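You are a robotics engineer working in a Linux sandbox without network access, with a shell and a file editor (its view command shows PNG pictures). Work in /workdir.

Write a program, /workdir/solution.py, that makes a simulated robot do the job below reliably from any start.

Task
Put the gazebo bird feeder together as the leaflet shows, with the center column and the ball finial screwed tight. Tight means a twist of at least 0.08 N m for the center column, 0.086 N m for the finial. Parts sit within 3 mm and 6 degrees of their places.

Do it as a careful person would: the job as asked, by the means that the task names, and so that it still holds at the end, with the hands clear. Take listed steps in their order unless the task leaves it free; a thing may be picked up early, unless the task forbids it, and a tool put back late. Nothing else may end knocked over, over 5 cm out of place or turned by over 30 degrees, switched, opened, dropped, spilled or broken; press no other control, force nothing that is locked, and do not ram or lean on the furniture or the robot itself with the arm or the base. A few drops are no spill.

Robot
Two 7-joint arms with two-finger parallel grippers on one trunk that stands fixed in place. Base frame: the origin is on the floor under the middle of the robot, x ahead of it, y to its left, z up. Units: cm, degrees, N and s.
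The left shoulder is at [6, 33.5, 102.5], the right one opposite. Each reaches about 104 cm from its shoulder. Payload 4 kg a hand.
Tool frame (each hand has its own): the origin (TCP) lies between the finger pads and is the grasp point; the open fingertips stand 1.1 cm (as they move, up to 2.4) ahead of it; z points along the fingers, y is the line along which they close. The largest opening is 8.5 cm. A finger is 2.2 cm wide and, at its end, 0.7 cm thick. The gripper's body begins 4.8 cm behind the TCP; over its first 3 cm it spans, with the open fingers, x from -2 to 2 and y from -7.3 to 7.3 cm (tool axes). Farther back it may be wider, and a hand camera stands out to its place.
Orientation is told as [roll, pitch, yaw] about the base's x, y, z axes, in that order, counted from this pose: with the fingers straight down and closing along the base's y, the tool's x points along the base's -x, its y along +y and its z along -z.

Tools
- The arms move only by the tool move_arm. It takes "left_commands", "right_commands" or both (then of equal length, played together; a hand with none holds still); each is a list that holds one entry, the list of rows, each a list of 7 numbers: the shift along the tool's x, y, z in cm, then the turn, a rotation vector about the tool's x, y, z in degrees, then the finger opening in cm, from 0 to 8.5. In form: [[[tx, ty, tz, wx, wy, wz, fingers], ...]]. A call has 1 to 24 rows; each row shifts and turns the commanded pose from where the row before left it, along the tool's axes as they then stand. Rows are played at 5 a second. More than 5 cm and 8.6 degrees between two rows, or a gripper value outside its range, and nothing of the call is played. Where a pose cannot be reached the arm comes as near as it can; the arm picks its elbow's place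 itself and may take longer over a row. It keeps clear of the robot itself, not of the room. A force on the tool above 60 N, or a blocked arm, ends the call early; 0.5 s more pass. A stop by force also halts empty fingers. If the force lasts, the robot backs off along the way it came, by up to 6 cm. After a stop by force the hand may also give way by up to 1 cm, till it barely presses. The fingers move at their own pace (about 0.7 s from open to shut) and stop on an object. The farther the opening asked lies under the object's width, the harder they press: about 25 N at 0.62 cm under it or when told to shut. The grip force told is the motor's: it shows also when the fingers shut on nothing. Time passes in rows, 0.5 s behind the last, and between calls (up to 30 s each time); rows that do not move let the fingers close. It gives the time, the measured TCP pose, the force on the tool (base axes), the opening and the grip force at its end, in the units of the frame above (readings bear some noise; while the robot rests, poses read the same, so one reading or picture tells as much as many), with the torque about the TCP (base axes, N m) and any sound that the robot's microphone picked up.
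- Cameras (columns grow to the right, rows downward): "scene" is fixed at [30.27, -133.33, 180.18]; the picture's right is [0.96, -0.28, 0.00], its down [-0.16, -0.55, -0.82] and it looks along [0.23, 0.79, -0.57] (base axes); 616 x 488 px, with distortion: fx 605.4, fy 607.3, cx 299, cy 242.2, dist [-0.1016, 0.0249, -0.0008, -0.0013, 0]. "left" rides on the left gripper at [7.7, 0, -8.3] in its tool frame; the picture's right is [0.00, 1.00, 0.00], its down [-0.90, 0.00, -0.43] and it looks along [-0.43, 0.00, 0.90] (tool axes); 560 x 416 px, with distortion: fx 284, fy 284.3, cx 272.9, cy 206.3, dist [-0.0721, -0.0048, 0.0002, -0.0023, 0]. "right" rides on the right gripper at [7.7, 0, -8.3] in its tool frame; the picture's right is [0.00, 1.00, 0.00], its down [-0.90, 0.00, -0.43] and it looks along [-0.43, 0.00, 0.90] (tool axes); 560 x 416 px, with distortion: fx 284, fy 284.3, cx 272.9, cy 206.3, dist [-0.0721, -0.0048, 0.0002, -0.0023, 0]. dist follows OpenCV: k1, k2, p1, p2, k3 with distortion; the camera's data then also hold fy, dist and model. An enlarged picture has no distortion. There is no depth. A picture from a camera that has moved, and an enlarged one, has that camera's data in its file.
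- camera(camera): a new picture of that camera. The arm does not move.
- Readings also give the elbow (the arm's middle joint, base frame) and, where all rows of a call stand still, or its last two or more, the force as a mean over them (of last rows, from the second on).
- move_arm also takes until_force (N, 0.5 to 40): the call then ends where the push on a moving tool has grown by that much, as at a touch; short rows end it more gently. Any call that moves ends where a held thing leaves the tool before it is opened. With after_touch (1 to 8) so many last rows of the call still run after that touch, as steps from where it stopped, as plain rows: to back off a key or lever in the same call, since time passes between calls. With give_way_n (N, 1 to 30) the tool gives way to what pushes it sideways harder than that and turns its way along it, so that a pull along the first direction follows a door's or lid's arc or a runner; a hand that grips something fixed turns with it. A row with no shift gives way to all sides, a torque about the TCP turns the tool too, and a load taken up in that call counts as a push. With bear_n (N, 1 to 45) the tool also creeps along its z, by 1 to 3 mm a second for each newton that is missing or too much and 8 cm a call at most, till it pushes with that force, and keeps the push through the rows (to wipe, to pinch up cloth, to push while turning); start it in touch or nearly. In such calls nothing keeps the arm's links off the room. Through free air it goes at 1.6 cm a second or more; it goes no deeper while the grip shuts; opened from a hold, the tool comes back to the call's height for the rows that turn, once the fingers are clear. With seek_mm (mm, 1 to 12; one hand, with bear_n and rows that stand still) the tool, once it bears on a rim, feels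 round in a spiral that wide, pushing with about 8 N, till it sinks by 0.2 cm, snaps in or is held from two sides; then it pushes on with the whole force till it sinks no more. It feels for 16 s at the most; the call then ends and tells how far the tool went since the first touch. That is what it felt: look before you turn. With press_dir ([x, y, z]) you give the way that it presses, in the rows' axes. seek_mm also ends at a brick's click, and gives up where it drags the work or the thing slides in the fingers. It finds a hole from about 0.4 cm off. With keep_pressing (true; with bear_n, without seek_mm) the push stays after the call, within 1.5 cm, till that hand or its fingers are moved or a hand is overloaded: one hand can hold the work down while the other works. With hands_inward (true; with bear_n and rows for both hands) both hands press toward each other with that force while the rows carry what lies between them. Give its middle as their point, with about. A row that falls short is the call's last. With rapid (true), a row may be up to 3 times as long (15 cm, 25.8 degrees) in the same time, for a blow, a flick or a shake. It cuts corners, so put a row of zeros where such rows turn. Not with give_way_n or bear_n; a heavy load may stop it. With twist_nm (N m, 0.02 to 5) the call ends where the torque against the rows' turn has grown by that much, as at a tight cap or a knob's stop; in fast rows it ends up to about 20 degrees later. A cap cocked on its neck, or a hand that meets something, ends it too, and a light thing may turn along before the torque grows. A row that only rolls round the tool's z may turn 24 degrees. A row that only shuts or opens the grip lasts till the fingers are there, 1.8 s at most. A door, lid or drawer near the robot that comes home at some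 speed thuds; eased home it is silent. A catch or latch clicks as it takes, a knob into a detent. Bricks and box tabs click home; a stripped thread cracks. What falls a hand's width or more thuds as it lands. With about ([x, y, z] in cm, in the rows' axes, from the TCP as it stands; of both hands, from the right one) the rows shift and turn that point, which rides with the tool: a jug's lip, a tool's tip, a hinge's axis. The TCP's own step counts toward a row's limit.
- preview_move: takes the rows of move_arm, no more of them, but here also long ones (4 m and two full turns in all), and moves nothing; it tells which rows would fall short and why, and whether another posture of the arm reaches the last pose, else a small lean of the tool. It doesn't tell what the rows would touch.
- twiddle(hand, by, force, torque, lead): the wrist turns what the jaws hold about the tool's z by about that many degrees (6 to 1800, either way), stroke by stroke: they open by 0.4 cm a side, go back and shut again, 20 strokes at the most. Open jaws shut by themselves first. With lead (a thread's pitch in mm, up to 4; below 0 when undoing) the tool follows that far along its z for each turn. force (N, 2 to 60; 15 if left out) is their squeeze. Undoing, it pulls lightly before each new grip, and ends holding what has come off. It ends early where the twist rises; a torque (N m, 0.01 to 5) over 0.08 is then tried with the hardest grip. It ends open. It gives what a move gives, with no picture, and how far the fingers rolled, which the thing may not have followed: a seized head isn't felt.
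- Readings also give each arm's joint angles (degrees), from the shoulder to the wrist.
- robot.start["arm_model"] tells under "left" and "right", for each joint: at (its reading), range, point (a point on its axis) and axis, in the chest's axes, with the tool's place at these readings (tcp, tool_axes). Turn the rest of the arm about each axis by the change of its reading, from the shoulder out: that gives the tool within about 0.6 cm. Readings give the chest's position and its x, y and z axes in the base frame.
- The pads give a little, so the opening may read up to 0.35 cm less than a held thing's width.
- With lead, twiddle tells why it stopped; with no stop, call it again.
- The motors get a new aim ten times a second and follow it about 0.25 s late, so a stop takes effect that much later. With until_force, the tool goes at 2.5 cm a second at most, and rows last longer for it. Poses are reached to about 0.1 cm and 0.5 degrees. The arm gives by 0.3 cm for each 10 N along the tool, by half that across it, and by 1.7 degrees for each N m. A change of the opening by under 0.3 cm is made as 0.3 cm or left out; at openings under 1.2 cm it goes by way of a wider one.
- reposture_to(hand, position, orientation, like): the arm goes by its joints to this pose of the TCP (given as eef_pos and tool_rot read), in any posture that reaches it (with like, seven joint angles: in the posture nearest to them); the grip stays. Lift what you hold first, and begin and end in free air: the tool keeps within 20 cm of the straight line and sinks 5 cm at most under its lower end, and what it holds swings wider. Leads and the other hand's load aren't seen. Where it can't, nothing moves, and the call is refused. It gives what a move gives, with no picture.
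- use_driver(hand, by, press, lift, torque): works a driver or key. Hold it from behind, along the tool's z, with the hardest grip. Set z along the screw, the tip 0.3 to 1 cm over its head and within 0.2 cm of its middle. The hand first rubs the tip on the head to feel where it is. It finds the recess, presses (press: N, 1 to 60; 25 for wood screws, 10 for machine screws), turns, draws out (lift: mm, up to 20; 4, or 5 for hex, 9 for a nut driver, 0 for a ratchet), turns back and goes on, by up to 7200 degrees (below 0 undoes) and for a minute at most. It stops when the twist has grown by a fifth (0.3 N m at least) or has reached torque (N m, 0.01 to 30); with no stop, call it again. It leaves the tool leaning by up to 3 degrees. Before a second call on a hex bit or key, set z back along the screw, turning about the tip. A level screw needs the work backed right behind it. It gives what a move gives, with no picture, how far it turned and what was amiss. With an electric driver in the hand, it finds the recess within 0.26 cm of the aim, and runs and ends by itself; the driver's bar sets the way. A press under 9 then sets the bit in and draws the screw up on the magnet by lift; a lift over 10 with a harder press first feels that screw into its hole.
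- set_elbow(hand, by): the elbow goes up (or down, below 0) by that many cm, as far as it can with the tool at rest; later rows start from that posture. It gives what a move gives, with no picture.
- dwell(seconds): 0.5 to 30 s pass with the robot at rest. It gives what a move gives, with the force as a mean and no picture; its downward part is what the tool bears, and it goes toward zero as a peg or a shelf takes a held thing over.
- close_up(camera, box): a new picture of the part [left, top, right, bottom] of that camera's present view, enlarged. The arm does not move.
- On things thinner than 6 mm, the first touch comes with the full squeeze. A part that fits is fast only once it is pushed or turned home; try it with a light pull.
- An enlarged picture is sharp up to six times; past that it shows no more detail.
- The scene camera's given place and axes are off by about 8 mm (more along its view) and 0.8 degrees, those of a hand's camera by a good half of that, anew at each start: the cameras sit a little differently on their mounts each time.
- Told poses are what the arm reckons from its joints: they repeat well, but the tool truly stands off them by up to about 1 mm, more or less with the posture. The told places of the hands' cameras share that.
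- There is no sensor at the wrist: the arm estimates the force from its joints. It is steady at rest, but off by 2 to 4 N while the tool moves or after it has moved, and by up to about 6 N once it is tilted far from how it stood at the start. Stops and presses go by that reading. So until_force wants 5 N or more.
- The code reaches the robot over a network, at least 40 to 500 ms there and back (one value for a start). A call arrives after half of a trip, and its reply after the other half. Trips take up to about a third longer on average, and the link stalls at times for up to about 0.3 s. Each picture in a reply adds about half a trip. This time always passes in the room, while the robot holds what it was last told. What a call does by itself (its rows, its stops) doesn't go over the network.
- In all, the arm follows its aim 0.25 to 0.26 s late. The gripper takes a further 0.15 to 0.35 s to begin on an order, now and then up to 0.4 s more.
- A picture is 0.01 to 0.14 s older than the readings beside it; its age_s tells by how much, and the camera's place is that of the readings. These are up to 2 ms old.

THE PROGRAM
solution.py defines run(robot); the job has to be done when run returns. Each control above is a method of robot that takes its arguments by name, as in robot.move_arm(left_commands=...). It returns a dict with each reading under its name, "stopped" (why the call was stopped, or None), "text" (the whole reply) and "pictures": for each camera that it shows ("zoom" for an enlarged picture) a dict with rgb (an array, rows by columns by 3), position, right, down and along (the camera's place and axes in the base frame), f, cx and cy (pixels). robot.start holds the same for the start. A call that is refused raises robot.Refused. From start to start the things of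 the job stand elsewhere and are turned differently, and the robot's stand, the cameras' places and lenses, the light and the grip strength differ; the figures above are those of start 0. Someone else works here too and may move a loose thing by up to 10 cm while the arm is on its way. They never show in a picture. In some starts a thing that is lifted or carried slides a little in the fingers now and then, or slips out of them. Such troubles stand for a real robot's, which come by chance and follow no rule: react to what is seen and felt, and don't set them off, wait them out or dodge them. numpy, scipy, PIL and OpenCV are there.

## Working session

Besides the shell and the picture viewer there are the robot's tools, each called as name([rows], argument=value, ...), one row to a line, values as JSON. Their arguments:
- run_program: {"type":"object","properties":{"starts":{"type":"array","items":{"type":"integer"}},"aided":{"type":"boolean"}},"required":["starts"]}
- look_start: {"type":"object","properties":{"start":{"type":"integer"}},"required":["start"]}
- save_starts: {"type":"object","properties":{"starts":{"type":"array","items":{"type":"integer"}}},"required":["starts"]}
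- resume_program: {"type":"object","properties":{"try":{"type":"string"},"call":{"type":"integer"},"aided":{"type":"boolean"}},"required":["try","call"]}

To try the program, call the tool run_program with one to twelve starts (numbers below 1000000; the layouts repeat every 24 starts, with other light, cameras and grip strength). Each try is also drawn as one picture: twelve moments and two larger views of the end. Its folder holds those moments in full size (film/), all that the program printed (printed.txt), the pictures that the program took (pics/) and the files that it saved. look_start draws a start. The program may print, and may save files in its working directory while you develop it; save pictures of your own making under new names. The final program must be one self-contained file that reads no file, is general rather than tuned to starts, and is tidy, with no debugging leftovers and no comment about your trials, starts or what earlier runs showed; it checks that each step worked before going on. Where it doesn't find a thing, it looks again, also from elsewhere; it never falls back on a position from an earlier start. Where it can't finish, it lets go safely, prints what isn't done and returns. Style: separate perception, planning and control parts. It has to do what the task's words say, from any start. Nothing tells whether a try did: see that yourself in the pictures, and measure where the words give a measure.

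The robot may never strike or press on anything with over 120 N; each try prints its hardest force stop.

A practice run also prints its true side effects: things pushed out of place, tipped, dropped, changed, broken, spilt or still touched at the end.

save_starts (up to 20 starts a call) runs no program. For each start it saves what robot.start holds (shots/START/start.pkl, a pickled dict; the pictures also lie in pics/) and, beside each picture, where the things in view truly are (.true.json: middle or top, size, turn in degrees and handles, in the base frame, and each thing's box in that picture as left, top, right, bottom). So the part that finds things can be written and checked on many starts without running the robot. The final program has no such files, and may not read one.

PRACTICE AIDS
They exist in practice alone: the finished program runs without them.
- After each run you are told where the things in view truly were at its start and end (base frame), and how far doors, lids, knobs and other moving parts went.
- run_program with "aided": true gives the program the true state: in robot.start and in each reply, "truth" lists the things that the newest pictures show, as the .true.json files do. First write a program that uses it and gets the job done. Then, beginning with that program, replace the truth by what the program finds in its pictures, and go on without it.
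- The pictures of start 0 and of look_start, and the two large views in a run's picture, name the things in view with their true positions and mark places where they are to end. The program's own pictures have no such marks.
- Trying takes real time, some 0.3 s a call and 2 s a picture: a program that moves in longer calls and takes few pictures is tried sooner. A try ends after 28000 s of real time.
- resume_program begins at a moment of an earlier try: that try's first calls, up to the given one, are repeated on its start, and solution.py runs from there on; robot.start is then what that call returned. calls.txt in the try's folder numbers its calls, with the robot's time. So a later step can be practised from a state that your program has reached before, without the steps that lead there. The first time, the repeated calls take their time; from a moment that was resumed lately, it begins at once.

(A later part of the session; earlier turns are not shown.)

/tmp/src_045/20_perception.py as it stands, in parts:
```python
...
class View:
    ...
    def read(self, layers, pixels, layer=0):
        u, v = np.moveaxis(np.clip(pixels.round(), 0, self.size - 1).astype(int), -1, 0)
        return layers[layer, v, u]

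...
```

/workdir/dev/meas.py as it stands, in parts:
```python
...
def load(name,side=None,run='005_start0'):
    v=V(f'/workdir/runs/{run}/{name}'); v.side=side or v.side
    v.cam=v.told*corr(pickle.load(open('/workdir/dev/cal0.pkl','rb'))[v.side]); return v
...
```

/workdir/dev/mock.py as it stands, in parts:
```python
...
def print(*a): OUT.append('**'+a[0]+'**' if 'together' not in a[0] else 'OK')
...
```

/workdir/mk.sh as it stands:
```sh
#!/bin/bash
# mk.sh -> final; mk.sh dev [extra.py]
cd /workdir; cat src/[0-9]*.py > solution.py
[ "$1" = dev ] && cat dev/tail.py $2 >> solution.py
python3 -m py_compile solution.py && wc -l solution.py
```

```bash
cd /workdir && cat src/50_job.py
```

```text
# ======================================================================================================
# The job
# ======================================================================================================

LOOKOUTS = [[((64, 16, 102), 85, 5), ((58, 16, 112), 0, 27), ((60, 10, 102), -135, 5)],
            [((52, 34, 103), -100, 5), ((72, 34, 104), 20, 30), ((68, 4, 104), -30, 30)]]
NUDGES = [np.zeros(3)] * 2 + [*(0.08 * heading(np.array([0, 180, 90, 270]))), *(0.16 * heading(SIX_WAYS + 30))]
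SEEN = 0.45
ATTEMPTS = 7


class Job:
    """Knows where everything is, and puts the feeder together step by step.

    A thing is loose, rides in a rack or on the base, or is missing. Strays are parts that have left their first
    place, so that they may have come to lie any way.
    """

    def __init__(self, robot):
        self.arms = Rig(robot).arms
        self.missing = [Thing(kind, Frame())
                        for kind in (BASE, RING, ROOF, RAILING_RACK, POST_RACK, TUBE, FINIAL, LEAFLET)]
        self.base = self.missing[0]
        self.loose, self.strays = [], set()
        self.steps, self.fitted = list(STEPS), {}
        self.part = self.origin = None
        self.setbacks = 0

    @property
    def things(self):
        return families(self.loose)

    @property
    def step(self):
        return self.steps[0]

    @property
    def seat(self):
        return self.base.frame * self.step.seat

    def spare(self, kind):
        return [thing for thing in self.things if thing.kind is kind and thing not in self.base.riders]

    def carrier(self, part):
        return next(thing for thing in self.loose + self.missing if part in thing.family)

    def single_out(self, part):
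        """Count the part as a thing of its own, no longer as a rider."""
        self.strays.add(part)
        if self.carrier(part) is not part:
            self.carrier(part).riders.remove(part)
            self.loose.append(part)

    # Looking

    def look_around(self, lookouts):
        views, lowest = [], self.seat.out(self.step.kind.shape.corners)[:, 2].max() + 5
        for side, arm in self.arms.items():
            if not arm.load:
                home = tool_frame(parked(side).p, 0)
                for (x, y, z), azimuth, tilt in lookouts:
                    if azimuth < 0 < arm.tool.yaw * SIDES[side] - 90:
                        arm.glide(home, 4.5)
                    arm.glide(tool_frame((x, y * SIDES[side], max(z, lowest)), azimuth * SIDES[side], tilt), 4.5)
                    views.append(arm.look())
                arm.glide(home, 4.5)
                arm.park(self.things)
        return views

    def look_closely(self, thing):
        """Views of a thing and of what lies around it, from all sides."""
        views, things = [], self.things + [thing]
        for side, arm in self.arms.items():
            if not arm.load:
                for lookout in plan_tour(side, thing, [view.camera.p for view in views], things, arm.other.limbs):
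                    arm.travel(lookout, things)
                    views.append(arm.look(np.vstack([thing.skin + shift for shift in polygon(7, 0)])))
                arm.park(things)
        return [view for view in views if view]

    def survey(self):
        """Calibrate the cameras and find the kit."""
        for arm in self.arms.values():
            arm.reposture()
        views = self.look_around(LOOKOUTS[0])
        calibrate(views)
        self.take_stock(views)

    def take_stock(self, views):
        """See which things are still in their places, and look for the others, also from elsewhere."""
        resting = [thing for thing in self.loose if all(thing is not arm.load for arm in self.arms.values())]
        for thing in resting:
            share, count = confirm(thing, views, self.things)
            if self.may_have_fallen(thing) or share < SEEN and (count > 30 or thing is self.part):
                self.loose.remove(thing)
                self.missing.append(thing)
        if not self.find_missing(views) and not self.find_missing(views + self.look_around(LOOKOUTS[1])):
            self.strays.update(thing for thing in resting if thing in self.missing and not thing.kind.contents)
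            raise Mishap(f"the {self.missing[0].kind.name} is nowhere to be seen")
        rider = self.lost_rider(views)
        if rider:
            if rider in self.fitted:
                self.steps.insert(0, self.fitted.pop(rider))
            self.single_out(rider)
            self.take_stock(views)

    def lost_rider(self, views):
        """The part in work if it has left its rack, or one of those fitted last that has left its seat, or None."""
        if self.part and self.part not in self.loose and support([self.part], views, self.things)[0] < 0.3:
            return self.part
        for part in [part for part in self.base.riders if part.kind is self.base.riders[-1].kind]:
            share, count = support([part], views, self.things)
            if share < 0.2 and count > 100:
                return part
        return None

    def may_have_fallen(self, thing):
        return thing in self.strays and thing is not self.base and (thing is self.part or thing in self.missing)

    def find_missing(self, views):
        for thing in sorted(self.missing, key=lambda thing: (self.may_have_fallen(thing), -len(thing.skin))):
            last_seen = thing.frame
            share = find(thing, views, self.things)
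            if self.may_have_fallen(thing):
                share = self.trace(thing, last_seen, views)
            if share >= SEEN:
                self.missing.remove(thing)
                self.loose.append(thing)
            else:
                thing.move_to(last_seen)
        return not self.missing

    def trace(self, part, start, views):
        """Find out how a part has landed: roughly from the views, and then from close by. Gives its support."""
        hints, overviews = [part.frame, start], views[::len(LOOKOUTS[0])]
        if part is self.part:
            hints += [self.origin, self.seat, self.seat.shifted(UP * self.step.thread)]
        if find_fallen(part, start, hints, views, self.things) < SEEN:
            part.move_to(start.shifted(UP * -headroom(part.kind.shape, start)))
        return find_fallen(part, start, hints, self.look_closely(part) + overviews, self.things)

    def observe(self, arm):
        """Views of the base and the part in work: from the working hand, and from the other where it sees them."""
        watcher = arm.other
        lookout = plan_lookout(watcher.side, watcher.tool, self.part, self.things + [arm.hand], arm.limbs)
        if lookout is not None:
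            watcher.glide(lookout)
        points = skins([self.part] + self.base.family)
        return [view for view in (arm.look(points), watcher.look(points)) if view]

    def track_base(self, views, *guesses):
        track([(Guess.resting(self.base, 0.15, 1), Guess.resting(self.base, 0.8, 12)), *guesses], views, self.things)
        if support(self.base.family, views, self.things)[0] < SEEN:
            raise Mishap("the base is not where it was")

    def measure(self, arm):
        """See how the held part stands to the base."""
        self.track_base(self.observe(arm), arm.load_guesses)

    def inspect(self, arm):
        """See that the part stands over its seat, and give how high."""
        part, views = self.part, self.observe(arm)
        height = part.frame.p[2] - self.seat.p[2]
        self.track_base(views)
        part.move_to(self.seat.shifted(UP * height))
        upright = Guess(part, part.frame, (0.06, 0.06, 0.3, 0.4, 0.4, 1))
        if self.step.thread:
            search(upright, views, self.things)
        else:
            track([(upright, Guess(part, part.frame, (0.2, 0.2, 0.6, 3, 3, 3)))], views, self.things)
        if support([part], views, self.things)[0] < 0.3 or not self.seated(part):
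            raise Mishap(f"the {part.kind.name} does not sit in its place")
        return part.frame.p[2] - self.seat.p[2]

    def seated(self, part):
        """Whether the part sits in the present step's seat, or on its thread if it has one."""
        offset = self.seat.inverse() * part.frame
        return max(length(offset.p[:2]), abs(offset.p[2])) < 0.35 + self.step.thread and arccos(offset.z[2]) < 5

    # Handling

    def take(self, transfer):
        """Go to a part, look where exactly it is, and grip it."""
        arm, part = self.arms[transfer.side], transfer.part
        carrier, hold = self.carrier(part), part.frame.inverse() * transfer.pick
        self.part, self.origin, self.setbacks = part, part.frame, 0
        arm.other.park(self.things)
        arm.opening = transfer.grasp.opening
        arm.travel(transfer.pick * STAND_OFF, self.things)
        arm.raise_elbow()
        views = [arm.look(np.vstack([part.skin, near(skins(carrier.family), part.middle, 9)]))]
        track([(Guess.resting(carrier, 0.15, 1), Guess.resting(carrier, 0.8, 6))], views, self.things)
        if support(carrier.family, views, self.things)[0] < SEEN:
            raise Mishap(f"the {part.kind.name} is not where it was")
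        arm.close_in(part.frame * hold, transfer.grasp)
        if not arm.grip():
            raise Mishap(f"the fingers did not close on the {part.kind.name}")
        self.single_out(part)
        miss = arm.tool.inverse() * part.frame * hold
        part.move_to(arm.tool * Frame(miss.p * (1, 0, 1), turn(turn_of(miss.R) * Y_AXIS)) * hold.inverse())
        arm.load = part
        return arm

    def placing(self, arm, goal, rise):
        place = plan_place(arm.side, arm.tool, arm.load, arm.grasp, goal, rise, self.things)
        if place is None:
            raise Mishap(f"the {arm.load.kind.name} sits too badly in the fingers")
        return place

    def carry(self, arm, place, rise):
        arm.travel(place.shifted(UP * rise), self.things)
        arm.raise_elbow()

    def fetch(self, transfer, rise):
        arm = self.take(transfer)
        arm.glide(arm.tool.shifted(UP * LIFT), 0.7)
        self.carry(arm, transfer.place, rise)
        return arm

    def set_down(self, arm, goal):
        """Lower the held part onto the table, and leave it there."""
        part = arm.load
        if unsteadiness(part.kind, goal):
            track([arm.load_guesses], self.observe(arm), self.things)
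            arm.glide(self.placing(arm, goal, 0).shifted(UP * 1.5), 0.7)
        place = self.placing(arm, goal, 0).shifted(UP * -0.1)
        if not (arm.feel(place, 7, 0.3) or arm.feel(place, 7, 0.3)) and arm.tool.p[2] > place.p[2] + 1:
            raise Mishap(f"the {part.kind.name} does not come down onto the table")
        arm.leave()
        part.move_to(goal)

    def put_down(self, arm):
        goal = plan_put_down(arm.side, arm.tool, arm.load, arm.grasp, self.things)
        if goal is None:
            raise Mishap(f"there is no room to put the {arm.load.kind.name} down")
        self.carry(arm, self.placing(arm, goal, LIFT), LIFT)
        self.set_down(arm, goal)

    def insert(self, arm):
        """Lower the held part onto its seat, looking again and trying a hair aside where it catches."""
        part, step = arm.load, self.step
        poise = step.engage + 0.7
        if step.entry > poise + 2:
            self.measure(arm)
            place = self.placing(arm, self.seat, step.entry)
            arm.travel(place.shifted(UP * step.entry), self.things)
            for height in (step.entry - 0.6, poise):
                station = place.shifted(UP * height)
                if not (arm.feel(station, 8) or arm.feel(station, 6)):
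                    raise Mishap(f"the {part.kind.name} met something on its way down")
        for nudge in NUDGES:
            self.measure(arm)
            place = self.placing(arm, self.seat, step.entry).shifted(nudge)
            foot = (place * arm.tool.inverse() * part.frame).p
            arm.glide(place.shifted(UP * (poise - 0.15)), 0.4)
            arm.glide(arm.tool.shifted(foot + UP * (step.engage + 0.2) - part.frame.p), 0.2)
            arm.feel(arm.tool.shifted(foot - UP * 0.25 - part.frame.p), 6, 0.15)
            if self.seated(part):
                return arm.leave()
            arm.glide(arm.tool.shifted(UP * max(poise + foot[2] - part.frame.p[2], 0.7)), 0.4)
        raise Mishap(f"the {part.kind.name} does not go into its seat")

    def screw(self):
        """Turn the part down in rounds, until it has had its due turns and has given three signs of being tight.

        A sign is a round on the seat that takes it no deeper, or that takes the twist asked for more than the first.
        """
        step, plan = self.step, plan_strokes(self.part, self.things)
        if plan is None:
            raise Mishap(f"no hand can turn the {step.kind.name}")
        side, grasp, hold, sweep = plan
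        arm = self.arms[side]
        arm.other.park(self.things)
        arm.opening = grasp.opening
        self.carry(arm, Frame(self.part.frame.p) * spin(-sweep) * hold * STAND_OFF, 0)
        height, turns, due, signs, torques = self.inspect(arm), 0, 0, 0, []
        while turns < step.turns + 8:
            axis, far = Frame(self.seat.p + UP * height), height > 0.25
            if far or not turns:
                due = turns + step.turns * height / step.thread + 1
            strokes = round((720 if far else 360) / sweep)
            arm.close_in(axis * spin(-sweep) * hold, grasp)
            torques.append(arm.wind(axis, hold, sweep, strokes))
            arm.leave()
            turns += strokes * sweep / 360
            before, height = height, self.inspect(arm)
            if height < 0.2:
                signs += int(before - height < 0.04) + int(torques[-1] - torques[0] > step.twist)
            if signs >= 3 and turns >= due:
                return
        raise Mishap(f"the {step.kind.name} does not screw down")

    # The order of work

    def make_room(self):
        """Shift the base to where the arms reach it well, with the finial out of its way."""
        shift = plan_site(self.base, self.steps, [t for t in self.things if t.kind is not FINIAL])
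        cleared = self.clear_site(shift.goal if shift else self.base.frame)
        if not cleared:
            shift = plan_site(self.base, self.steps, self.things)
        if shift:
            arm = self.take(shift)
            arm.glide(arm.tool.shifted(UP * 0.6), 0.3)
            arm.glide((shift.goal * self.base.frame.inverse() * arm.tool).shifted(UP * 0.6), 1.0)
            self.set_down(arm, shift.goal)
            if not cleared:
                self.clear_site(shift.goal)

    def clear_site(self, site):
        """Set the finial aside if the base would meet it on its way to the site or hem it in. Tells if it is clear."""
        last, (finial,) = STEPS[-1], self.spare(FINIAL)
        swept = [Thing(BASE, frame) for frame in between(self.base.frame, site, 3)]
        later = swept + [t for t in self.things if t is not finial and t not in self.base.family] \
            + [Thing(step.kind, site * step.seat) for step in STEPS[:-1]]
        direct = clearance(FINIAL.shape, finial.frame[None], skins(swept))[0] > 2.5 \
            and plan_step([last], site, later, [finial])
        if direct and direct.cost < 4:
            return True
        return self.set_aside(finial, site * last.seat, last.entry, later) or bool(direct)

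    def set_aside(self, part, goal, rise, later):
        transfer = plan_aside(part, goal, rise, self.things, later)
        if transfer:
            self.set_down(self.fetch(transfer, LIFT), transfer.goal)
        return bool(transfer)

    def lay_anew(self, part):
        return self.set_aside(part, self.seat, self.step.entry, [thing for thing in self.things if thing is not part])

    def plan_fetch(self):
        """How to fetch the next part, a stray first. If no hand can, it is laid down anew or the base is shifted."""
        parts = self.spare(self.step.kind)
        for part in [part for part in parts if part in self.strays]:
            for tries_left in (2, 1, 0):
                transfer = plan_step(self.steps[:1], self.base.frame, self.things, [part])
                if transfer and transfer.cost < 5 or not (tries_left and toppled(part) and self.lay_anew(part)):
                    break
            if transfer:
                return transfer
        for remedy in (self.make_room, lambda: self.lay_anew(parts[0]), None):
            transfer = plan_step(self.steps, self.base.frame, self.things, parts)
            if transfer:
                return transfer
            if remedy:
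                remedy()
        raise Mishap(f"no hand can bring the {self.step.kind.name} to its seat")

    def fit_part(self):
        """Bring the next part to its seat, screw it down if it has a thread, and see that it sits there."""
        step, sitting = self.step, [part for part in self.spare(self.step.kind) if self.seated(part)]
        arm = next((arm for arm in self.arms.values() if arm.load), self.arms["left"])
        if arm.load:
            self.carry(arm, self.placing(arm, self.seat, step.entry), step.entry)
        elif sitting:
            self.part = sitting[0]
        else:
            arm = self.fetch(self.plan_fetch(), step.entry)
        if arm.load:
            self.insert(arm)
        if step.turns:
            self.screw()
        else:
            self.inspect(arm)
        self.part.move_to(self.seat)
        self.loose.remove(self.part)
        self.base.riders.append(self.part)
        self.fitted[self.part] = self.steps.pop(0)
        self.part = None

    def withdraw(self):
        """Bring both hands up and out of the way. A part that is only being carried stays in its hand."""
        for arm in sorted(self.arms.values(), key=lambda arm: arm.tool.p[2]):
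            if arm.grasp and arm.load in (None, self.base):
                arm.leave()
            arm.rise()
            arm.park(self.things)

    def recover(self):
        """After a mishap: withdraw, see where everything is now, and put down a part that gives trouble again."""
        self.withdraw()
        self.take_stock(self.look_around(LOOKOUTS[0]))
        self.setbacks += 1
        for arm in self.arms.values():
            if arm.load and (self.setbacks > 1 or arm.load.kind is not self.step.kind):
                self.put_down(arm)

    def persist(self, action):
        for attempt in range(1, ATTEMPTS + 1):
            try:
                if attempt > 1:
                    self.recover()
                return action()
            except Mishap as mishap:
                if attempt == ATTEMPTS:
                    raise
                print(f"Looking again, as {mishap}.")

    def assemble(self):
        while self.steps:
            self.persist(self.fit_part)

    def stand_clear(self):
        """End with empty hands, away from the work."""
        for _ in range(3):
            with contextlib.suppress(Mishap):
                self.withdraw()
                for arm in self.arms.values():
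                    if arm.load:
                        self.put_down(arm)
                        self.withdraw()
                return

    def run(self):
        try:
            self.persist(self.survey)
            self.persist(self.make_room)
            self.assemble()
            print("The bird feeder is put together.")
        except Mishap as mishap:
            print(f"Stopped, as {mishap}. Not done: {', '.join(step.kind.name for step in self.steps)}.")
        self.stand_clear()


def run(robot):
    Job(robot).run()
```

```bash
cd /workdir && cat src/40_control.py
```

```text
# ======================================================================================================
# Control
# ======================================================================================================

READING_ZERO = np.diag([-1.0, 1.0, -1.0])
PICTURE_SIZE = np.array([560, 416])
LENS_FOCAL, LENS_CENTRE, LENS_BEND = 284.0, (272.9, 206.3), -0.072
WIDE_BOX = (30, 0, 530, 330)
SQUEEZE = 1.0
PACE, CARRYING_PACE = 3.5, 1.4
LONGEST_LEG = 28.0
ALOFT = 120.0
ELBOW_SWIVEL = 2


class Mishap(Exception):
    """Something did not go as planned, so that the robot has to look again before it goes on."""


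class Rig:
    """The robot with its latest readings."""

    def __init__(self, robot):
        self.robot, self.reading = robot, dict(robot.start)
        self.mounts = {side: np.zeros(6) for side in SIDES}
        self.arms = {side: Arm(self, side) for side in SIDES}

    def call(self, control, **arguments):
        """Use one of the robot's controls. What the hands hold is taken to move with them."""
        before = [(arm, arm.tool) for arm in self.arms.values() if arm.load]
        try:
            reply = getattr(self.robot, control)(**arguments)
        except self.robot.Refused as refusal:
            raise Mishap(f"{control} was refused: {refusal}") from refusal
        self.reading.update(reply)
        for arm, tool in before:
            arm.load.move(arm.tool * tool.inverse())
        return reply


class Arm:
    """One arm with its gripper and camera."""

    def __init__(self, rig, side):
        self.rig, self.side = rig, side
        self.opening = min(self.width, 8.5)
        self.load = self.grasp = None

    def reading(self, name):
        return np.array(self.rig.reading[f"{self.side}_{name}"], float)

    @property
    def other(self):
        return next(arm for arm in self.rig.arms.values() if arm is not self)

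    @property
    def tool(self):
        axes = Rotation.from_euler("xyz", self.reading("tool_rot"), degrees=True).as_matrix() @ READING_ZERO
        return Frame(self.reading("eef_pos"), axes)

    @property
    def width(self):
        return float(self.reading("grip_width"))

    @property
    def joints(self):
        return self.reading("joint angles")

    @property
    def hand(self):
        return Thing(hand_kind(round(min(self.width, 8.5), 1)), self.tool)

    @property
    def limbs(self):
        return limbs(self.side, self.tool, self.reading("elbow"))

    @property
    def load_guesses(self):
        """That the load sits in the fingers as it did, and that it has slid."""
        return Guess.held(self.load, self.tool, 0.06, 0.6), Guess.held(self.load, self.tool, 0.5, 6)

    def look(self, points=None):
        """A view of the points, or a wide one. Gives None where they lie outside the camera's field."""
        frame = WIDE_BOX
        if points is not None:
            local = (self.tool * CAMERA_ON_TOOL).into(points)
            rays = local[:, :2] / np.maximum(local[:, 2:], 0.55 * length(local[:, :2])[:, None])
            pixels = rays * (1 + LENS_BEND * length(rays)[:, None] ** 2) * LENS_FOCAL + LENS_CENTRE
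            pixels = pixels[((pixels > 0) & (pixels < PICTURE_SIZE)).all(1)]
            if len(pixels) < 10:
                return None
            middle, half = (pixels.min(0) + pixels.max(0)) / 2, np.maximum(np.ptp(pixels, axis=0) / 2 + 8, 36)
            frame = (*np.maximum(middle - half, 0), *np.minimum(middle + half, PICTURE_SIZE))
        reply = self.rig.call("close_up", camera=self.side, box=[int(edge) for edge in frame])
        return View(reply["pictures"]["zoom"], self.side, self.rig.mounts, [self.hand, self.other.hand])

    def play(self, tools, **stops):
        """Move as from the first of the tool placements through the others. Gives why it was stopped, or None."""
        steps = tools[:-1].inverse() * tools[1:]
        rows = np.c_[steps.p, turn_of(steps.R), np.full(len(steps), self.opening)]
        for chunk in np.array_split(rows, -(-len(rows) // 24)):
            reply = self.rig.call("move_arm", **{f"{self.side}_commands": [chunk.tolist()]}, **stops)
            self.check_load()
            if reply["stopped"]:
                return reply["stopped"]
        return None

    def check_load(self):
        if self.load and self.width < self.grasp.width - 0.45:
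            name, self.load = self.load.kind.name, None
            raise Mishap(f"the {name} slipped out of the fingers")

    def glide(self, goal, pace=PACE, **stops):
        """Move straight to the goal, at most pace cm a row, starting and ending gently."""
        start = self.tool
        rows = max(length(goal.p - start.p) / pace, length(turn_of(goal.R @ start.R.T)) / min(8.0, 4 * pace))
        ramp = [] if stops or rows < 1 else [0.3, 0.7]
        shares = np.cumsum([0.0] + ramp + [1.0] * int(np.ceil(max(rows - len(ramp), 0.1))) + ramp[::-1])
        return self.play(between(start, goal, shares / shares[-1]), **stops)

    def feel(self, goal, force=10, pace=0.5):
        """Move straight to the goal until something resists. Tells whether the hand got there."""
        self.glide(goal, pace, until_force=force)
        return length(self.tool.p - goal.p) < 0.35

    def travel(self, goal, things):
        """Go to the goal by a way that is clear of the things and of the other hand."""
        things = [thing for thing in things if thing is not self.load] + [self.other.hand]
        for _ in range(3):
            if effort(self.tool, goal) < 1.0:
                return
            hand = hand_kind(round(min(max(self.width, self.opening), 8.5), 1)).shape
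            route = Trip(self.side, self.tool, goal, hand, self.load, things, self.other.limbs).plan()
            if route is None:
                raise Mishap(f"the {self.side} hand has no clear way")
            if not self.follow(route):
                self.reposture()
        if effort(self.tool, goal) > 1.5:
            raise Mishap(f"the {self.side} hand fell short")

    def follow(self, route):
        """Go along the route in short legs, between which the elbow is kept up. Tells whether the hand got through."""
        for corner in route:
            for station in between(self.tool, corner, int(effort(self.tool, corner) / LONGEST_LEG) + 1):
                self.raise_elbow(tolerance=35)
                if self.glide(station, CARRYING_PACE if self.load else PACE):
                    raise Mishap(f"the {self.side} hand was stopped on its way")
                if effort(self.tool, station) > 1.5:
                    return False
        return True

    def rise(self):
        """Go straight up, above everything on the table if the arm reaches that high."""
        tools = self.tool.shifted(along(UP, np.arange(parked(self.side).p[2] - self.tool.p[2], 0, -2)))
        tools = tools[posture(self.side, tools)[1] < 70]
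        if len(tools):
            self.glide(tools[0], 2.0)

    def reposture(self):
        """Rise, swing the whole arm higher still about its shoulder, and go by the joints to the parked posture."""
        self.rise()
        pivot = shoulder(self.side)
        swings = along(unit(np.cross(self.tool.p - pivot, UP)), np.linspace(0, max(ALOFT - self.tool.p[2], 0), 20))
        self.play(Frame(pivot, turn(swings)) * self.tool.shifted(-pivot))
        for joints in np.linspace(self.joints, posture(self.side, parked(self.side))[0], 7)[1:]:
            goal = reached_by(self.side, joints)
            angles = Rotation.from_matrix(goal.R @ READING_ZERO).as_euler("xyz", degrees=True)
            self.rig.call("reposture_to", hand=self.side, position=goal.p.tolist(), orientation=angles.tolist(),
                          like=joints.tolist())
            self.check_load()

    def raise_elbow(self, tolerance=20):
        if abs(self.joints[ELBOW_SWIVEL]) > tolerance:
            self.rig.call("set_elbow", hand=self.side, by=30)

    def park(self, things):
        self.travel(parked(self.side), things)
        if not self.load:
            self.set_fingers(8.5)
        self.raise_elbow()
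        if abs(self.joints - posture(self.side, self.tool)[0]).max() > 45:
            self.reposture()

    def set_fingers(self, opening):
        if opening != self.opening or abs(self.width - opening) > 0.3:
            self.opening = opening
            self.play(spin(np.zeros(2)))

    def close_in(self, goal, grasp):
        """Bring the open fingers around a part, the last bit in short moves that make up for the arm's lag."""
        self.grasp = grasp
        for short in (2.5, 0.6, 0):
            station = goal * Frame(UP * -short)
            if not (self.feel(station) or self.feel(station)):
                raise Mishap(f"the {self.side} hand's fingers met something")

    def grip(self):
        """Close on a part and tell whether it is there, as wide as it should be."""
        width = self.grasp.width
        self.set_fingers(round(width - SQUEEZE, 2) if width > 2 else 0.0)
        return -0.45 < self.width - width < 0.3

    def let_go(self):
        self.load = None
        self.set_fingers(self.grasp.opening)

    def leave(self):
        """Let go, and draw the hand back along its fingers."""
        self.let_go()
        self.glide(self.tool * STAND_OFF, 1.2)
        self.grasp = None

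    def wind(self, axis, hold, sweep, strokes):
        """Turn what stands between the fingers clockwise about the upright axis, stroke by stroke, bearing down on it.

        Gives the mean torque about that axis at the ends of the strokes.
        """
        forth, torques = axis * spin(np.linspace(0, -sweep, int(sweep / 7.5) + 1)) * hold, []
        for _ in range(strokes):
            self.play(Frame.join([self.tool, forth[::-1]]))
            if length(self.tool.p - forth[0].p) > 0.2:
                self.glide(forth[0])
            ready = effort(self.tool, forth[0]) < 1.5 and self.grip()
            if not ready or self.play(Frame.join([forth[0], forth[1:].shifted(UP * -0.2)])):
                raise Mishap("a stroke of the screwing failed")
            torques.append(self.reading("wrist_torque")[2])
            self.let_go()
        return np.mean(torques)
```

View /workdir/runs/045_start41/film.png

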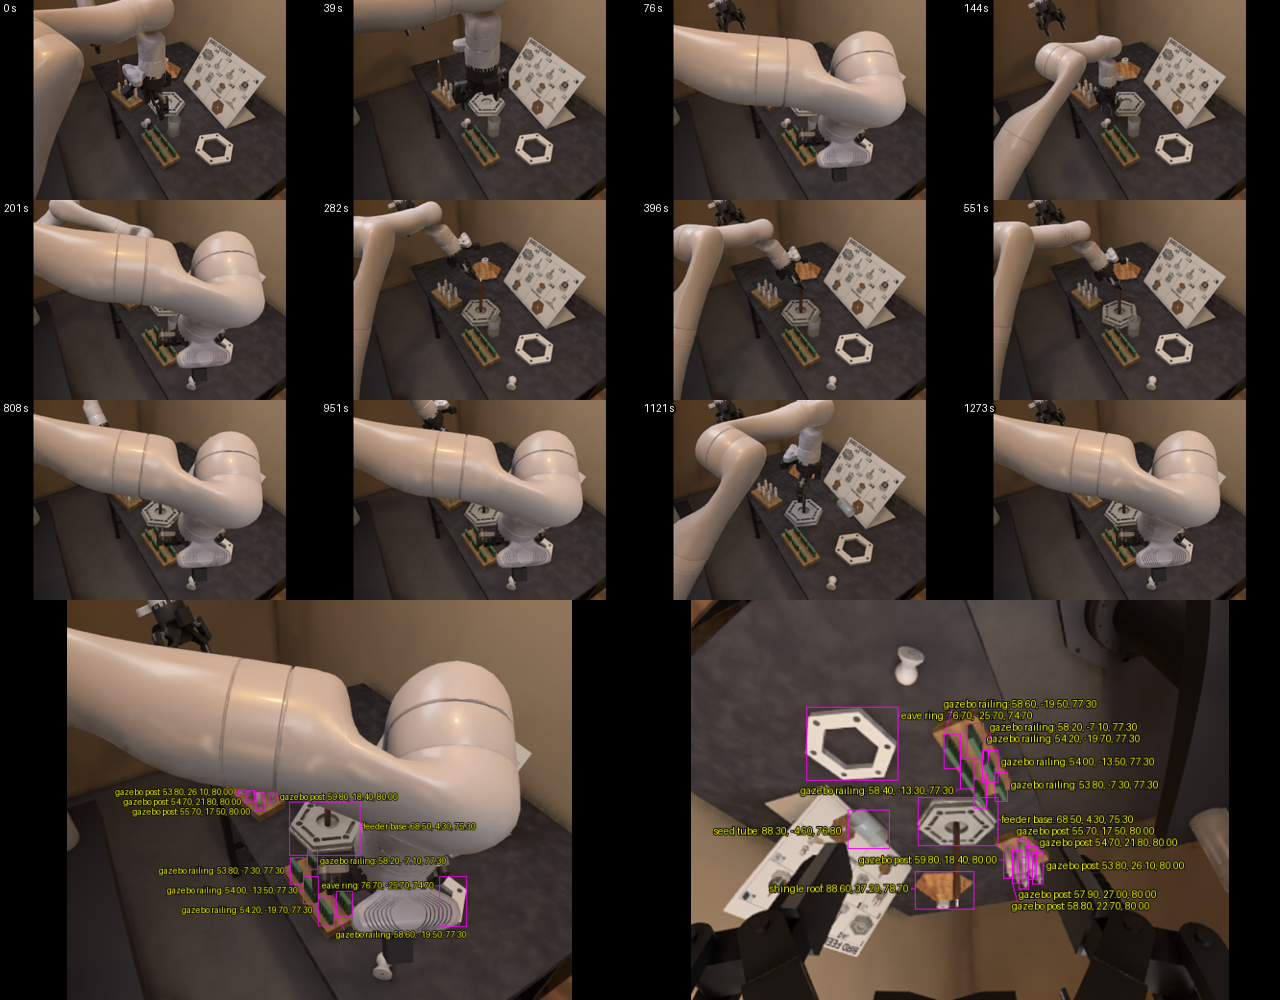

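```bash
cd /workdir; for d in runs/0[2-4]*; do if [ -f $d/printed.txt ]; then s=$(grep -h "slipped" $d/printed.txt | sed 's/Looking again, as the //; s/ slipped out of the fingers.//' | tr '\n' ','); [ -n "$s" ] && echo "$d: $s $(grep -c 'put together' $d/printed.txt)"; fi; done; ls -d runs/0[2-4]* | wc -l; cat dev/t_reach.py
```

```text
runs/025_start72: center column,seed tube,railing,railing,post,post,eave ring,roof,finial, 0
runs/025_start73: center column,seed tube,railing,railing,post, 0
runs/025_start74: center column,railing,railing,post,post,eave ring,roof,finial, 0
runs/025_start76: center column,railing,post,post,eave ring,roof,finial, 0
runs/025_start78: center column,seed tube,railing,railing,post,post,eave ring,roof,finial, 0
runs/025_start80: center column,seed tube,railing,railing, 0
runs/030_start101: base, 1
runs/035_start120: seed tube,eave ring, 1
runs/039_start76: Looking again, as it slipped., 0
runs/040_start13: finial, 0
runs/040_start18: finial, 0
runs/043_start40: g13@57 g13@87 g19@56 g19@85 g19@56 g19@88 the finialnofar, 0
runs/045_start40: railing,eave ring, 1
runs/045_start41: seed tube, 0
runs/045_start42: finial, 1
93
exec(open('/workdir/dev/common.py').read())
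# share of yaws for which a lone part can be picked, by distance ahead
for kind in (FINIAL,):
    print(kind.name)
    for y in (-60,-33,-15,0):
        row=[]
        for x in range(76,106,2):
            yaws=np.arange(0,kind.period or (360 if kind is FINIAL else 1),30 if kind is FINIAL else 10)
            c=[pick_costs(Thing(kind,Frame.upright((x,y,74),a)*centred(kind,kind.rests[0])),[]).min() for a in yaws]
            row.append('%3d%%'%(100*np.isfinite(c).mean()))
        print('%4d'%y,*row)
print('    ',*['%4d'%x for x in range(76,106,2)])
```

```bash
cd /workdir && grep -n -B14 -A3 "MISHAP the seed tube slipped" runs/045_start41/log.txt | cut -c1-230; grep -n "seed tube \[" runs/045_start41/log.txt | cut -c1-200 | head -20; cat dev/st.py; cat dev/common.py
```

```text
309-# fit_part seed tube | call 234 real 585
310-# take right seed tube [66.15 -8.9  73.93] yaw -3.2 lean [0. 0.] pick -93/-55.0/-0.0 place [66.56  4.39 83.15] -96/-55.0/-0.0 cost 0.9 | call 234 real 585
311-235    l set_elbow [ 49.97  37.93 110.05] 115/-24.9/-0.4 F [-1. -1.  0.] Tz 0.24 g 8.52 0 q [ -4  15  27  85 -32  84 -81] t 589.3  [('left hand out of reach, approached as far as the arm can', 'row 1')]
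312-236    r 5r [ 58.06   0.34 100.9 ] -35/29.1/8.9 F [ 1.  1. -0.] Tz -0.26 g 7.68 0 q [ 55  35  16  74  20  59 -88] t 591.9  
313-237    r 8r [61.89 -7.18 93.37] -66/-14.4/16.0 F [-1. -0.  1.] Tz -0.03 g 7.68 0 q [ 16  37  -1  79 -20  52 -70] t 594.4  
314-238    r 8r [ 65.85 -14.82  86.09] -93/-55.2/-0.3 F [-2. -2.  0.] Tz -0.1 g 7.68 0 q [-15  59 -15  74 -49  63 -58] t 596.9  
315-239    look r 602.5
316-  track seed tube [66.16 -8.74 73.97] yaw -3.2 lean [0. 0.] moved [0.01 0.17 0.04] [-0. -0.  0.] sup ['0.98/131'] ERR [ 0.06  0.16 -0.03] yaw 0.0 truetilt 0
317-240    r 10r [ 66.09 -10.83  83.34] -93/-54.9/0.2 F [-2. -1.  1.] Tz -0.3 g 7.68 0 q [-11  62 -16  75 -51  57 -56] t 600.7  
318-241    r 4r [66.04 -9.26 82.35] -93/-54.9/0.1 F [-3. -1.  1.] Tz -0.34 g 7.68 0 q [-10  63 -16  74 -51  56 -56] t 602.4  
319-242    r 2r [66.25 -8.9  82.02] -93/-55.1/-0.3 F [-2. -1.  2.] Tz -0.22 g 7.68 0 q [-10  63 -16  74 -52  56 -56] t 603.7  
320-243    r 1r [66.2  -8.84 82.09] -93/-55.1/-0.2 F [-2. -0.  1.] Tz -0.26 g 5.49 32 q [-10  63 -16  74 -52  56 -56] t 606.2  
321-244    r 7r [66.17 -8.86 85.56] -93/-55.1/-0.2 F [-0.  0. -0.] Tz -0.23 g 5.49 32 q [-10  60 -16  74 -51  58 -59] t 608.6  
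322-245    r 7r [67.25 -8.47 89.94] -93/-55.0/-0.1 F [0. 1. 1.] Tz 0.08 g 4.64 0 q [ -8  56 -15  71 -50  61 -65] t 611.3 stopped in row 6 (right hand): the held thing left the tool 
323:!!! MISHAP the seed tube slipped out of the fingers | call 245
324-# recover | call 245 real 601
325-246    r 1r [67.24 -8.49 89.94] -94/-55.1/-0.1 F [0. 1. 1.] Tz 0.07 g 7.64 0 q [ -8  57 -15  71 -50  61 -65] t 612.9  
326-247    r 8r [ 66.89 -14.23  93.97] -94/-55.1/-0.1 F [-0.  1.  0.] Tz 0.02 g 7.64 0 q [-13  53 -14  70 -48  68 -66] t 615.4  
74:  confirm seed tube [66.15 -8.9  73.93] yaw -3.2 lean [0. 0.] 0.89/756 ERR [ 0.05 -0.   -0.07] yaw 0.0 truetilt 0
75:  find seed tube [66.15 -8.9  73.93] yaw -3.2 lean [0. 0.] 0.8804204993429697 ERR [ 0.05 -0.   -0.07] yaw 0.0 truetilt 0
310:# take right seed tube [66.15 -8.9  73.93] yaw -3.2 lean [0. 0.] pick -93/-55.0/-0.0 place [66.56  4.39 83.15] -96/-55.0/-0.0 cost 0.9 | call 234 real 585
316:  track seed tube [66.16 -8.74 73.97] yaw -3.2 lean [0. 0.] moved [0.01 0.17 0.04] [-0. -0.  0.] sup ['0.98/131'] ERR [ 0.06  0.16 -0.03] yaw 0.0 truetilt 0
360:  confirm seed tube [67.29 -8.39 81.81] yaw -3.4 lean [0.1 0.1] 0.04/657 ERR [-21.    -3.79   9.81] yaw 0.0 truetilt 90
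362:  confirm seed tube [88.77  0.28 76.75] yaw -3.6 lean [ -3.6 -57.2] 0.53/590 ERR [ 0.17  0.09 -0.05] yaw 0.0 truetilt 90
363:  find seed tube [88.77  0.28 76.75] yaw -3.6 lean [ -3.6 -57.2] 0.5277310924369748 ERR [ 0.17  0.09 -0.05] yaw 0.0 truetilt 90
364:  fallen seed tube [88.78  0.28 76.77] yaw -3.7 lean [ -3.7 -57.2] tilt 90 sup 0.50 ERR [ 0.16  0.09 -0.03] yaw 0.0 truetilt 90 | call 273
400:  fallen seed tube [88.71  0.15 76.73] yaw -4.2 lean [ -4.2 -57.1] tilt 90 sup 0.79 ERR [ 0.05 -0.03 -0.07] yaw 0.0 truetilt 90 | call 308
440:# set_aside seed tube [88.71  0.15 76.73] yaw -4.2 lean [ -4.2 -57.1] | call 342 real 821
458:# set_aside seed tube [88.71  0.15 76.73] yaw -4.2 lean [ -4.2 -57.1] | call 356 real 853
497:  confirm seed tube [88.74  0.28 76.69] yaw -3.9 lean [ -3.9 -57.2] 0.54/589 ERR [ 0.12  0.09 -0.1 ] yaw 0.0 truetilt 90
500:# set_aside seed tube [88.74  0.28 76.69] yaw -3.9 lean [ -3.9 -57.2] | call 385 real 891
502:# set_aside seed tube [88.74  0.28 76.69] yaw -3.9 lean [ -3.9 -57.2] | call 385 real 899
537:  confirm seed tube [88.75  0.27 76.67] yaw -3.8 lean [ -3.8 -57.2] 0.56/595 ERR [ 0.13  0.08 -0.13] yaw 0.0 truetilt 90
540:# set_aside seed tube [88.75  0.27 76.67] yaw -3.8 lean [ -3.8 -57.2] | call 410 real 937
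542:# set_aside seed tube [88.75  0.27 76.67] yaw -3.8 lean [ -3.8 -57.2] | call 410 real 947
577:  confirm seed tube [88.78  0.29 76.65] yaw -3.8 lean [ -3.8 -57.2] 0.57/594 ERR [ 0.16  0.1  -0.15] yaw 0.0 truetilt 90
580:# set_aside seed tube [88.78  0.29 76.65] yaw -3.8 lean [ -3.8 -57.2] | call 435 real 983
582:# set_aside seed tube [88.78  0.29 76.65] yaw -3.8 lean [ -3.8 -57.2] | call 435 real 992
# st.py state.pkl extra.py : dev build with a saved job state
import sys,subprocess,pickle
open('/tmp/extra_full.py','w').write('STATE=pickle.loads(%r)\n'%open(sys.argv[1],'rb').read()+(open(sys.argv[2]).read() if len(sys.argv)>2 else 'def RESUME(job):\n    restore(job,STATE); job.assemble()\n'))
subprocess.run(['/workdir/mk.sh','dev','/tmp/extra_full.py'])
import os; os.environ['OMP_NUM_THREADS']='1'; os.environ['OPENBLAS_NUM_THREADS']='1'
import glob,pickle,time,sys
for fn in sorted(glob.glob('/workdir/src/[0-8]*.py')): exec(compile(open(fn).read(),fn,'exec'))
from PIL import Image
np.set_printoptions(precision=2,suppress=True,linewidth=200)
def hands_of(r):
    return [Thing(hand_kind(round(min(8.5,r[s+'_grip_width']),1)),Frame(r[s+'_eef_pos'],Rotation.from_euler('xyz',r[s+'_tool_rot'],degrees=True).as_matrix()@np.diag([-1.,1,-1]))) for s in('left','right')]
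def overlay(views,members,things,out='/workdir/m1.png',cols=3,scale=1):
    ims=[]
    for v in views:
        P,T=v.edges_of(members,things); im=cv2.resize(np.clip(v.rgb,0,255).astype(np.uint8),None,fx=scale,fy=scale,interpolation=cv2.INTER_CUBIC)
        if len(P):
            _,off,st,noise=v.nearest_edges(P,T,0.1); ok=(abs(off)<2.2*noise)&(st>.15)&(v.edginess(P,T,.1)>.1)
            for u,o in zip((v.project(P)[0]+.5)*scale-.5,ok): cv2.circle(im,(int(u[0]*16),int(u[1]*16)),10,(0,255,255) if o else (255,0,0),-1,cv2.LINE_AA,4)
        ims.append(Image.fromarray(im))
    W=max(m.width for m in ims);H=max(m.height for m in ims); cols=min(cols,len(ims))
    o=Image.new('RGB',(W*cols,H*((len(ims)+cols-1)//cols)))
    for i,m in enumerate(ims): o.paste(m,((i%cols)*W,(i//cols)*H))
    o.save(out)
TRUE={'base':'feeder base','eave ring':'eave ring','roof':'shingle roof','seed tube':'seed tube','post':'gazebo post','railing':'gazebo railing'}
def err(t,truth):
    c=[x for x in truth if x['name']==TRUE.get(t.kind.name)]
    if not c: return None
    x=min(c,key=lambda x:length(np.array(x['centre'])-t.middle)); return np.r_[(t.frame.p-x['centre'])[:2],wrap(t.frame.yaw-x['yaw'],t.kind.period) if t.kind.period else 0]
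KINDS={k.name:k for k in (BASE,COLUMN,TUBE,RAILING,POST,RING,ROOF,FINIAL,RAILING_RACK,POST_RACK,LEAFLET)}
def unpack(x):
    t=Thing(KINDS[x[0]],Frame(x[1],x[2])); t.riders=[unpack(r) for r in x[3]]; return t
def load_view(fn,mounts=None):
    d=pickle.load(open(fn,'rb')); p=dict(d['pic']); p['rgb']=cv2.imdecode(p['rgb'],-1)
    v=View(p,d['side'],mounts or d['mounts'],hands_of(d['reading'])); v.data=d
    return v,[unpack(x) for x in d['world']]
```

```bash
cd /workdir && cat > dev/t_wedge.py <<'EOF'
exec(open('/workdir/dev/common.py').read())
# can a part that has rolled against the leaflet's foot be picked?
st=pickle.load(open('/workdir/runs/045_start41/s0342.pkl','rb'))
print(st.keys() if isinstance(st,dict) else type(st))
W=pickle.load(open('/workdir/dev/worlds.pkl','rb'))
print(type(W), len(W))
for k,w in (W.items() if isinstance(W,dict) else enumerate(W)):
    print(k,[(x[0],np.round(x[1],0)) for x in w if x[0]=='leaflet'])
EOF
python3 dev/t_wedge.py; cat dev/worlds.py; grep -h "find leaflet" runs/04[3-5]*/log.txt | cut -c1-100 | sort -u
```

```text
dict_keys(['world', 'missing', 'part', 'origin', 'setbacks', 'arms', 'mounts', 'steps'])
<class 'dict'> 14
18 [('leaflet', array([89.,  7., 74.]))]
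13 [('leaflet', array([96., 15., 74.]))]
10 [('leaflet', array([93.,  8., 74.]))]
9 [('leaflet', array([ 96., -10.,  74.]))]
7 [('leaflet', array([96., -6., 74.]))]
6 [('leaflet', array([97.,  9., 74.]))]
4 [('leaflet', array([96.,  6., 74.]))]
2 [('leaflet', array([94., -6., 74.]))]
0 [('leaflet', array([96., -7., 74.]))]
3 [('leaflet', array([94., -8., 74.]))]
1 [('leaflet', array([93.,  1., 74.]))]
11 [('leaflet', array([96., -3., 74.]))]
8 [('leaflet', array([87.,  7., 74.]))]
5 [('leaflet', array([95., -6., 74.]))]
exec(open('/workdir/dev/common.py').read())
W=pickle.load(open('/workdir/dev/worlds.pkl','rb')) if os.path.exists('/workdir/dev/worlds.pkl') else {}
for d in sorted(glob.glob('/workdir/runs/0[2-9]*'))[::-1]:
    k=int(d.split('start')[1])%24; ss=sorted(glob.glob(d+'/s0*.pkl')); fs=sorted(glob.glob(d+'/v*.pkl'))
    if k in W or not ss or len(fs)<7: continue
    s=pickle.load(open(ss[0],'rb'))
    if len(s.get('steps',[]))<17 or len(s['world'])<7: continue
    w=s['world']
    if len(w)==7:
        t=Thing(LEAFLET,Frame()); sh=find(t,[load_view(f,s['mounts'])[0] for f in fs[:6]],[]); w=w+[('leaflet',t.frame.p,t.frame.R,[])]
    W[k]=w
pickle.dump(W,open('/workdir/dev/worlds.pkl','wb')); print(sorted(W))
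  find leaflet [88.48  7.45 74.17] yaw -2.3 lean [-0.  0.] 0.9816326530612245 
  find leaflet [89.11 -6.99 74.22] yaw 0.7 lean [ 0. -0.] 0.9883268482490273 
  find leaflet [90.77  1.68 74.16] yaw -5.0 lean [-0.  0.] 0.9849906191369606 
  find leaflet [93.46  4.56 74.18] yaw -1.1 lean [-0.  0.] 0.9590163934426229 
  find leaflet [93.46  4.57 74.17] yaw -1.0 lean [ 0. -0.] 0.9566115702479339 
  find leaflet [95.55 14.42 74.11] yaw -10.5 lean [ 0. -0.] 0.985200845665962 
  find leaflet [95.55 14.42 74.12] yaw -10.5 lean [ 0. -0.] 0.9830508474576272 
  find leaflet [97.    6.81 74.19] yaw 7.0 lean [0. 0.] 0.9891067538126361 
  find leaflet [97.01  6.82 74.18] yaw 7.0 lean [0. 0.] 0.9892241379310345 
  find leaflet [97.41  1.82 74.04] yaw 7.4 lean [0. 0.] 0.98068669527897 
  find leaflet [97.52  4.15 74.18] yaw -8.1 lean [0. 0.] 0.9690949227373068 
  find leaflet [97.56  4.14 74.15] yaw -8.2 lean [ 0. -0.] 0.960352422907489 
```

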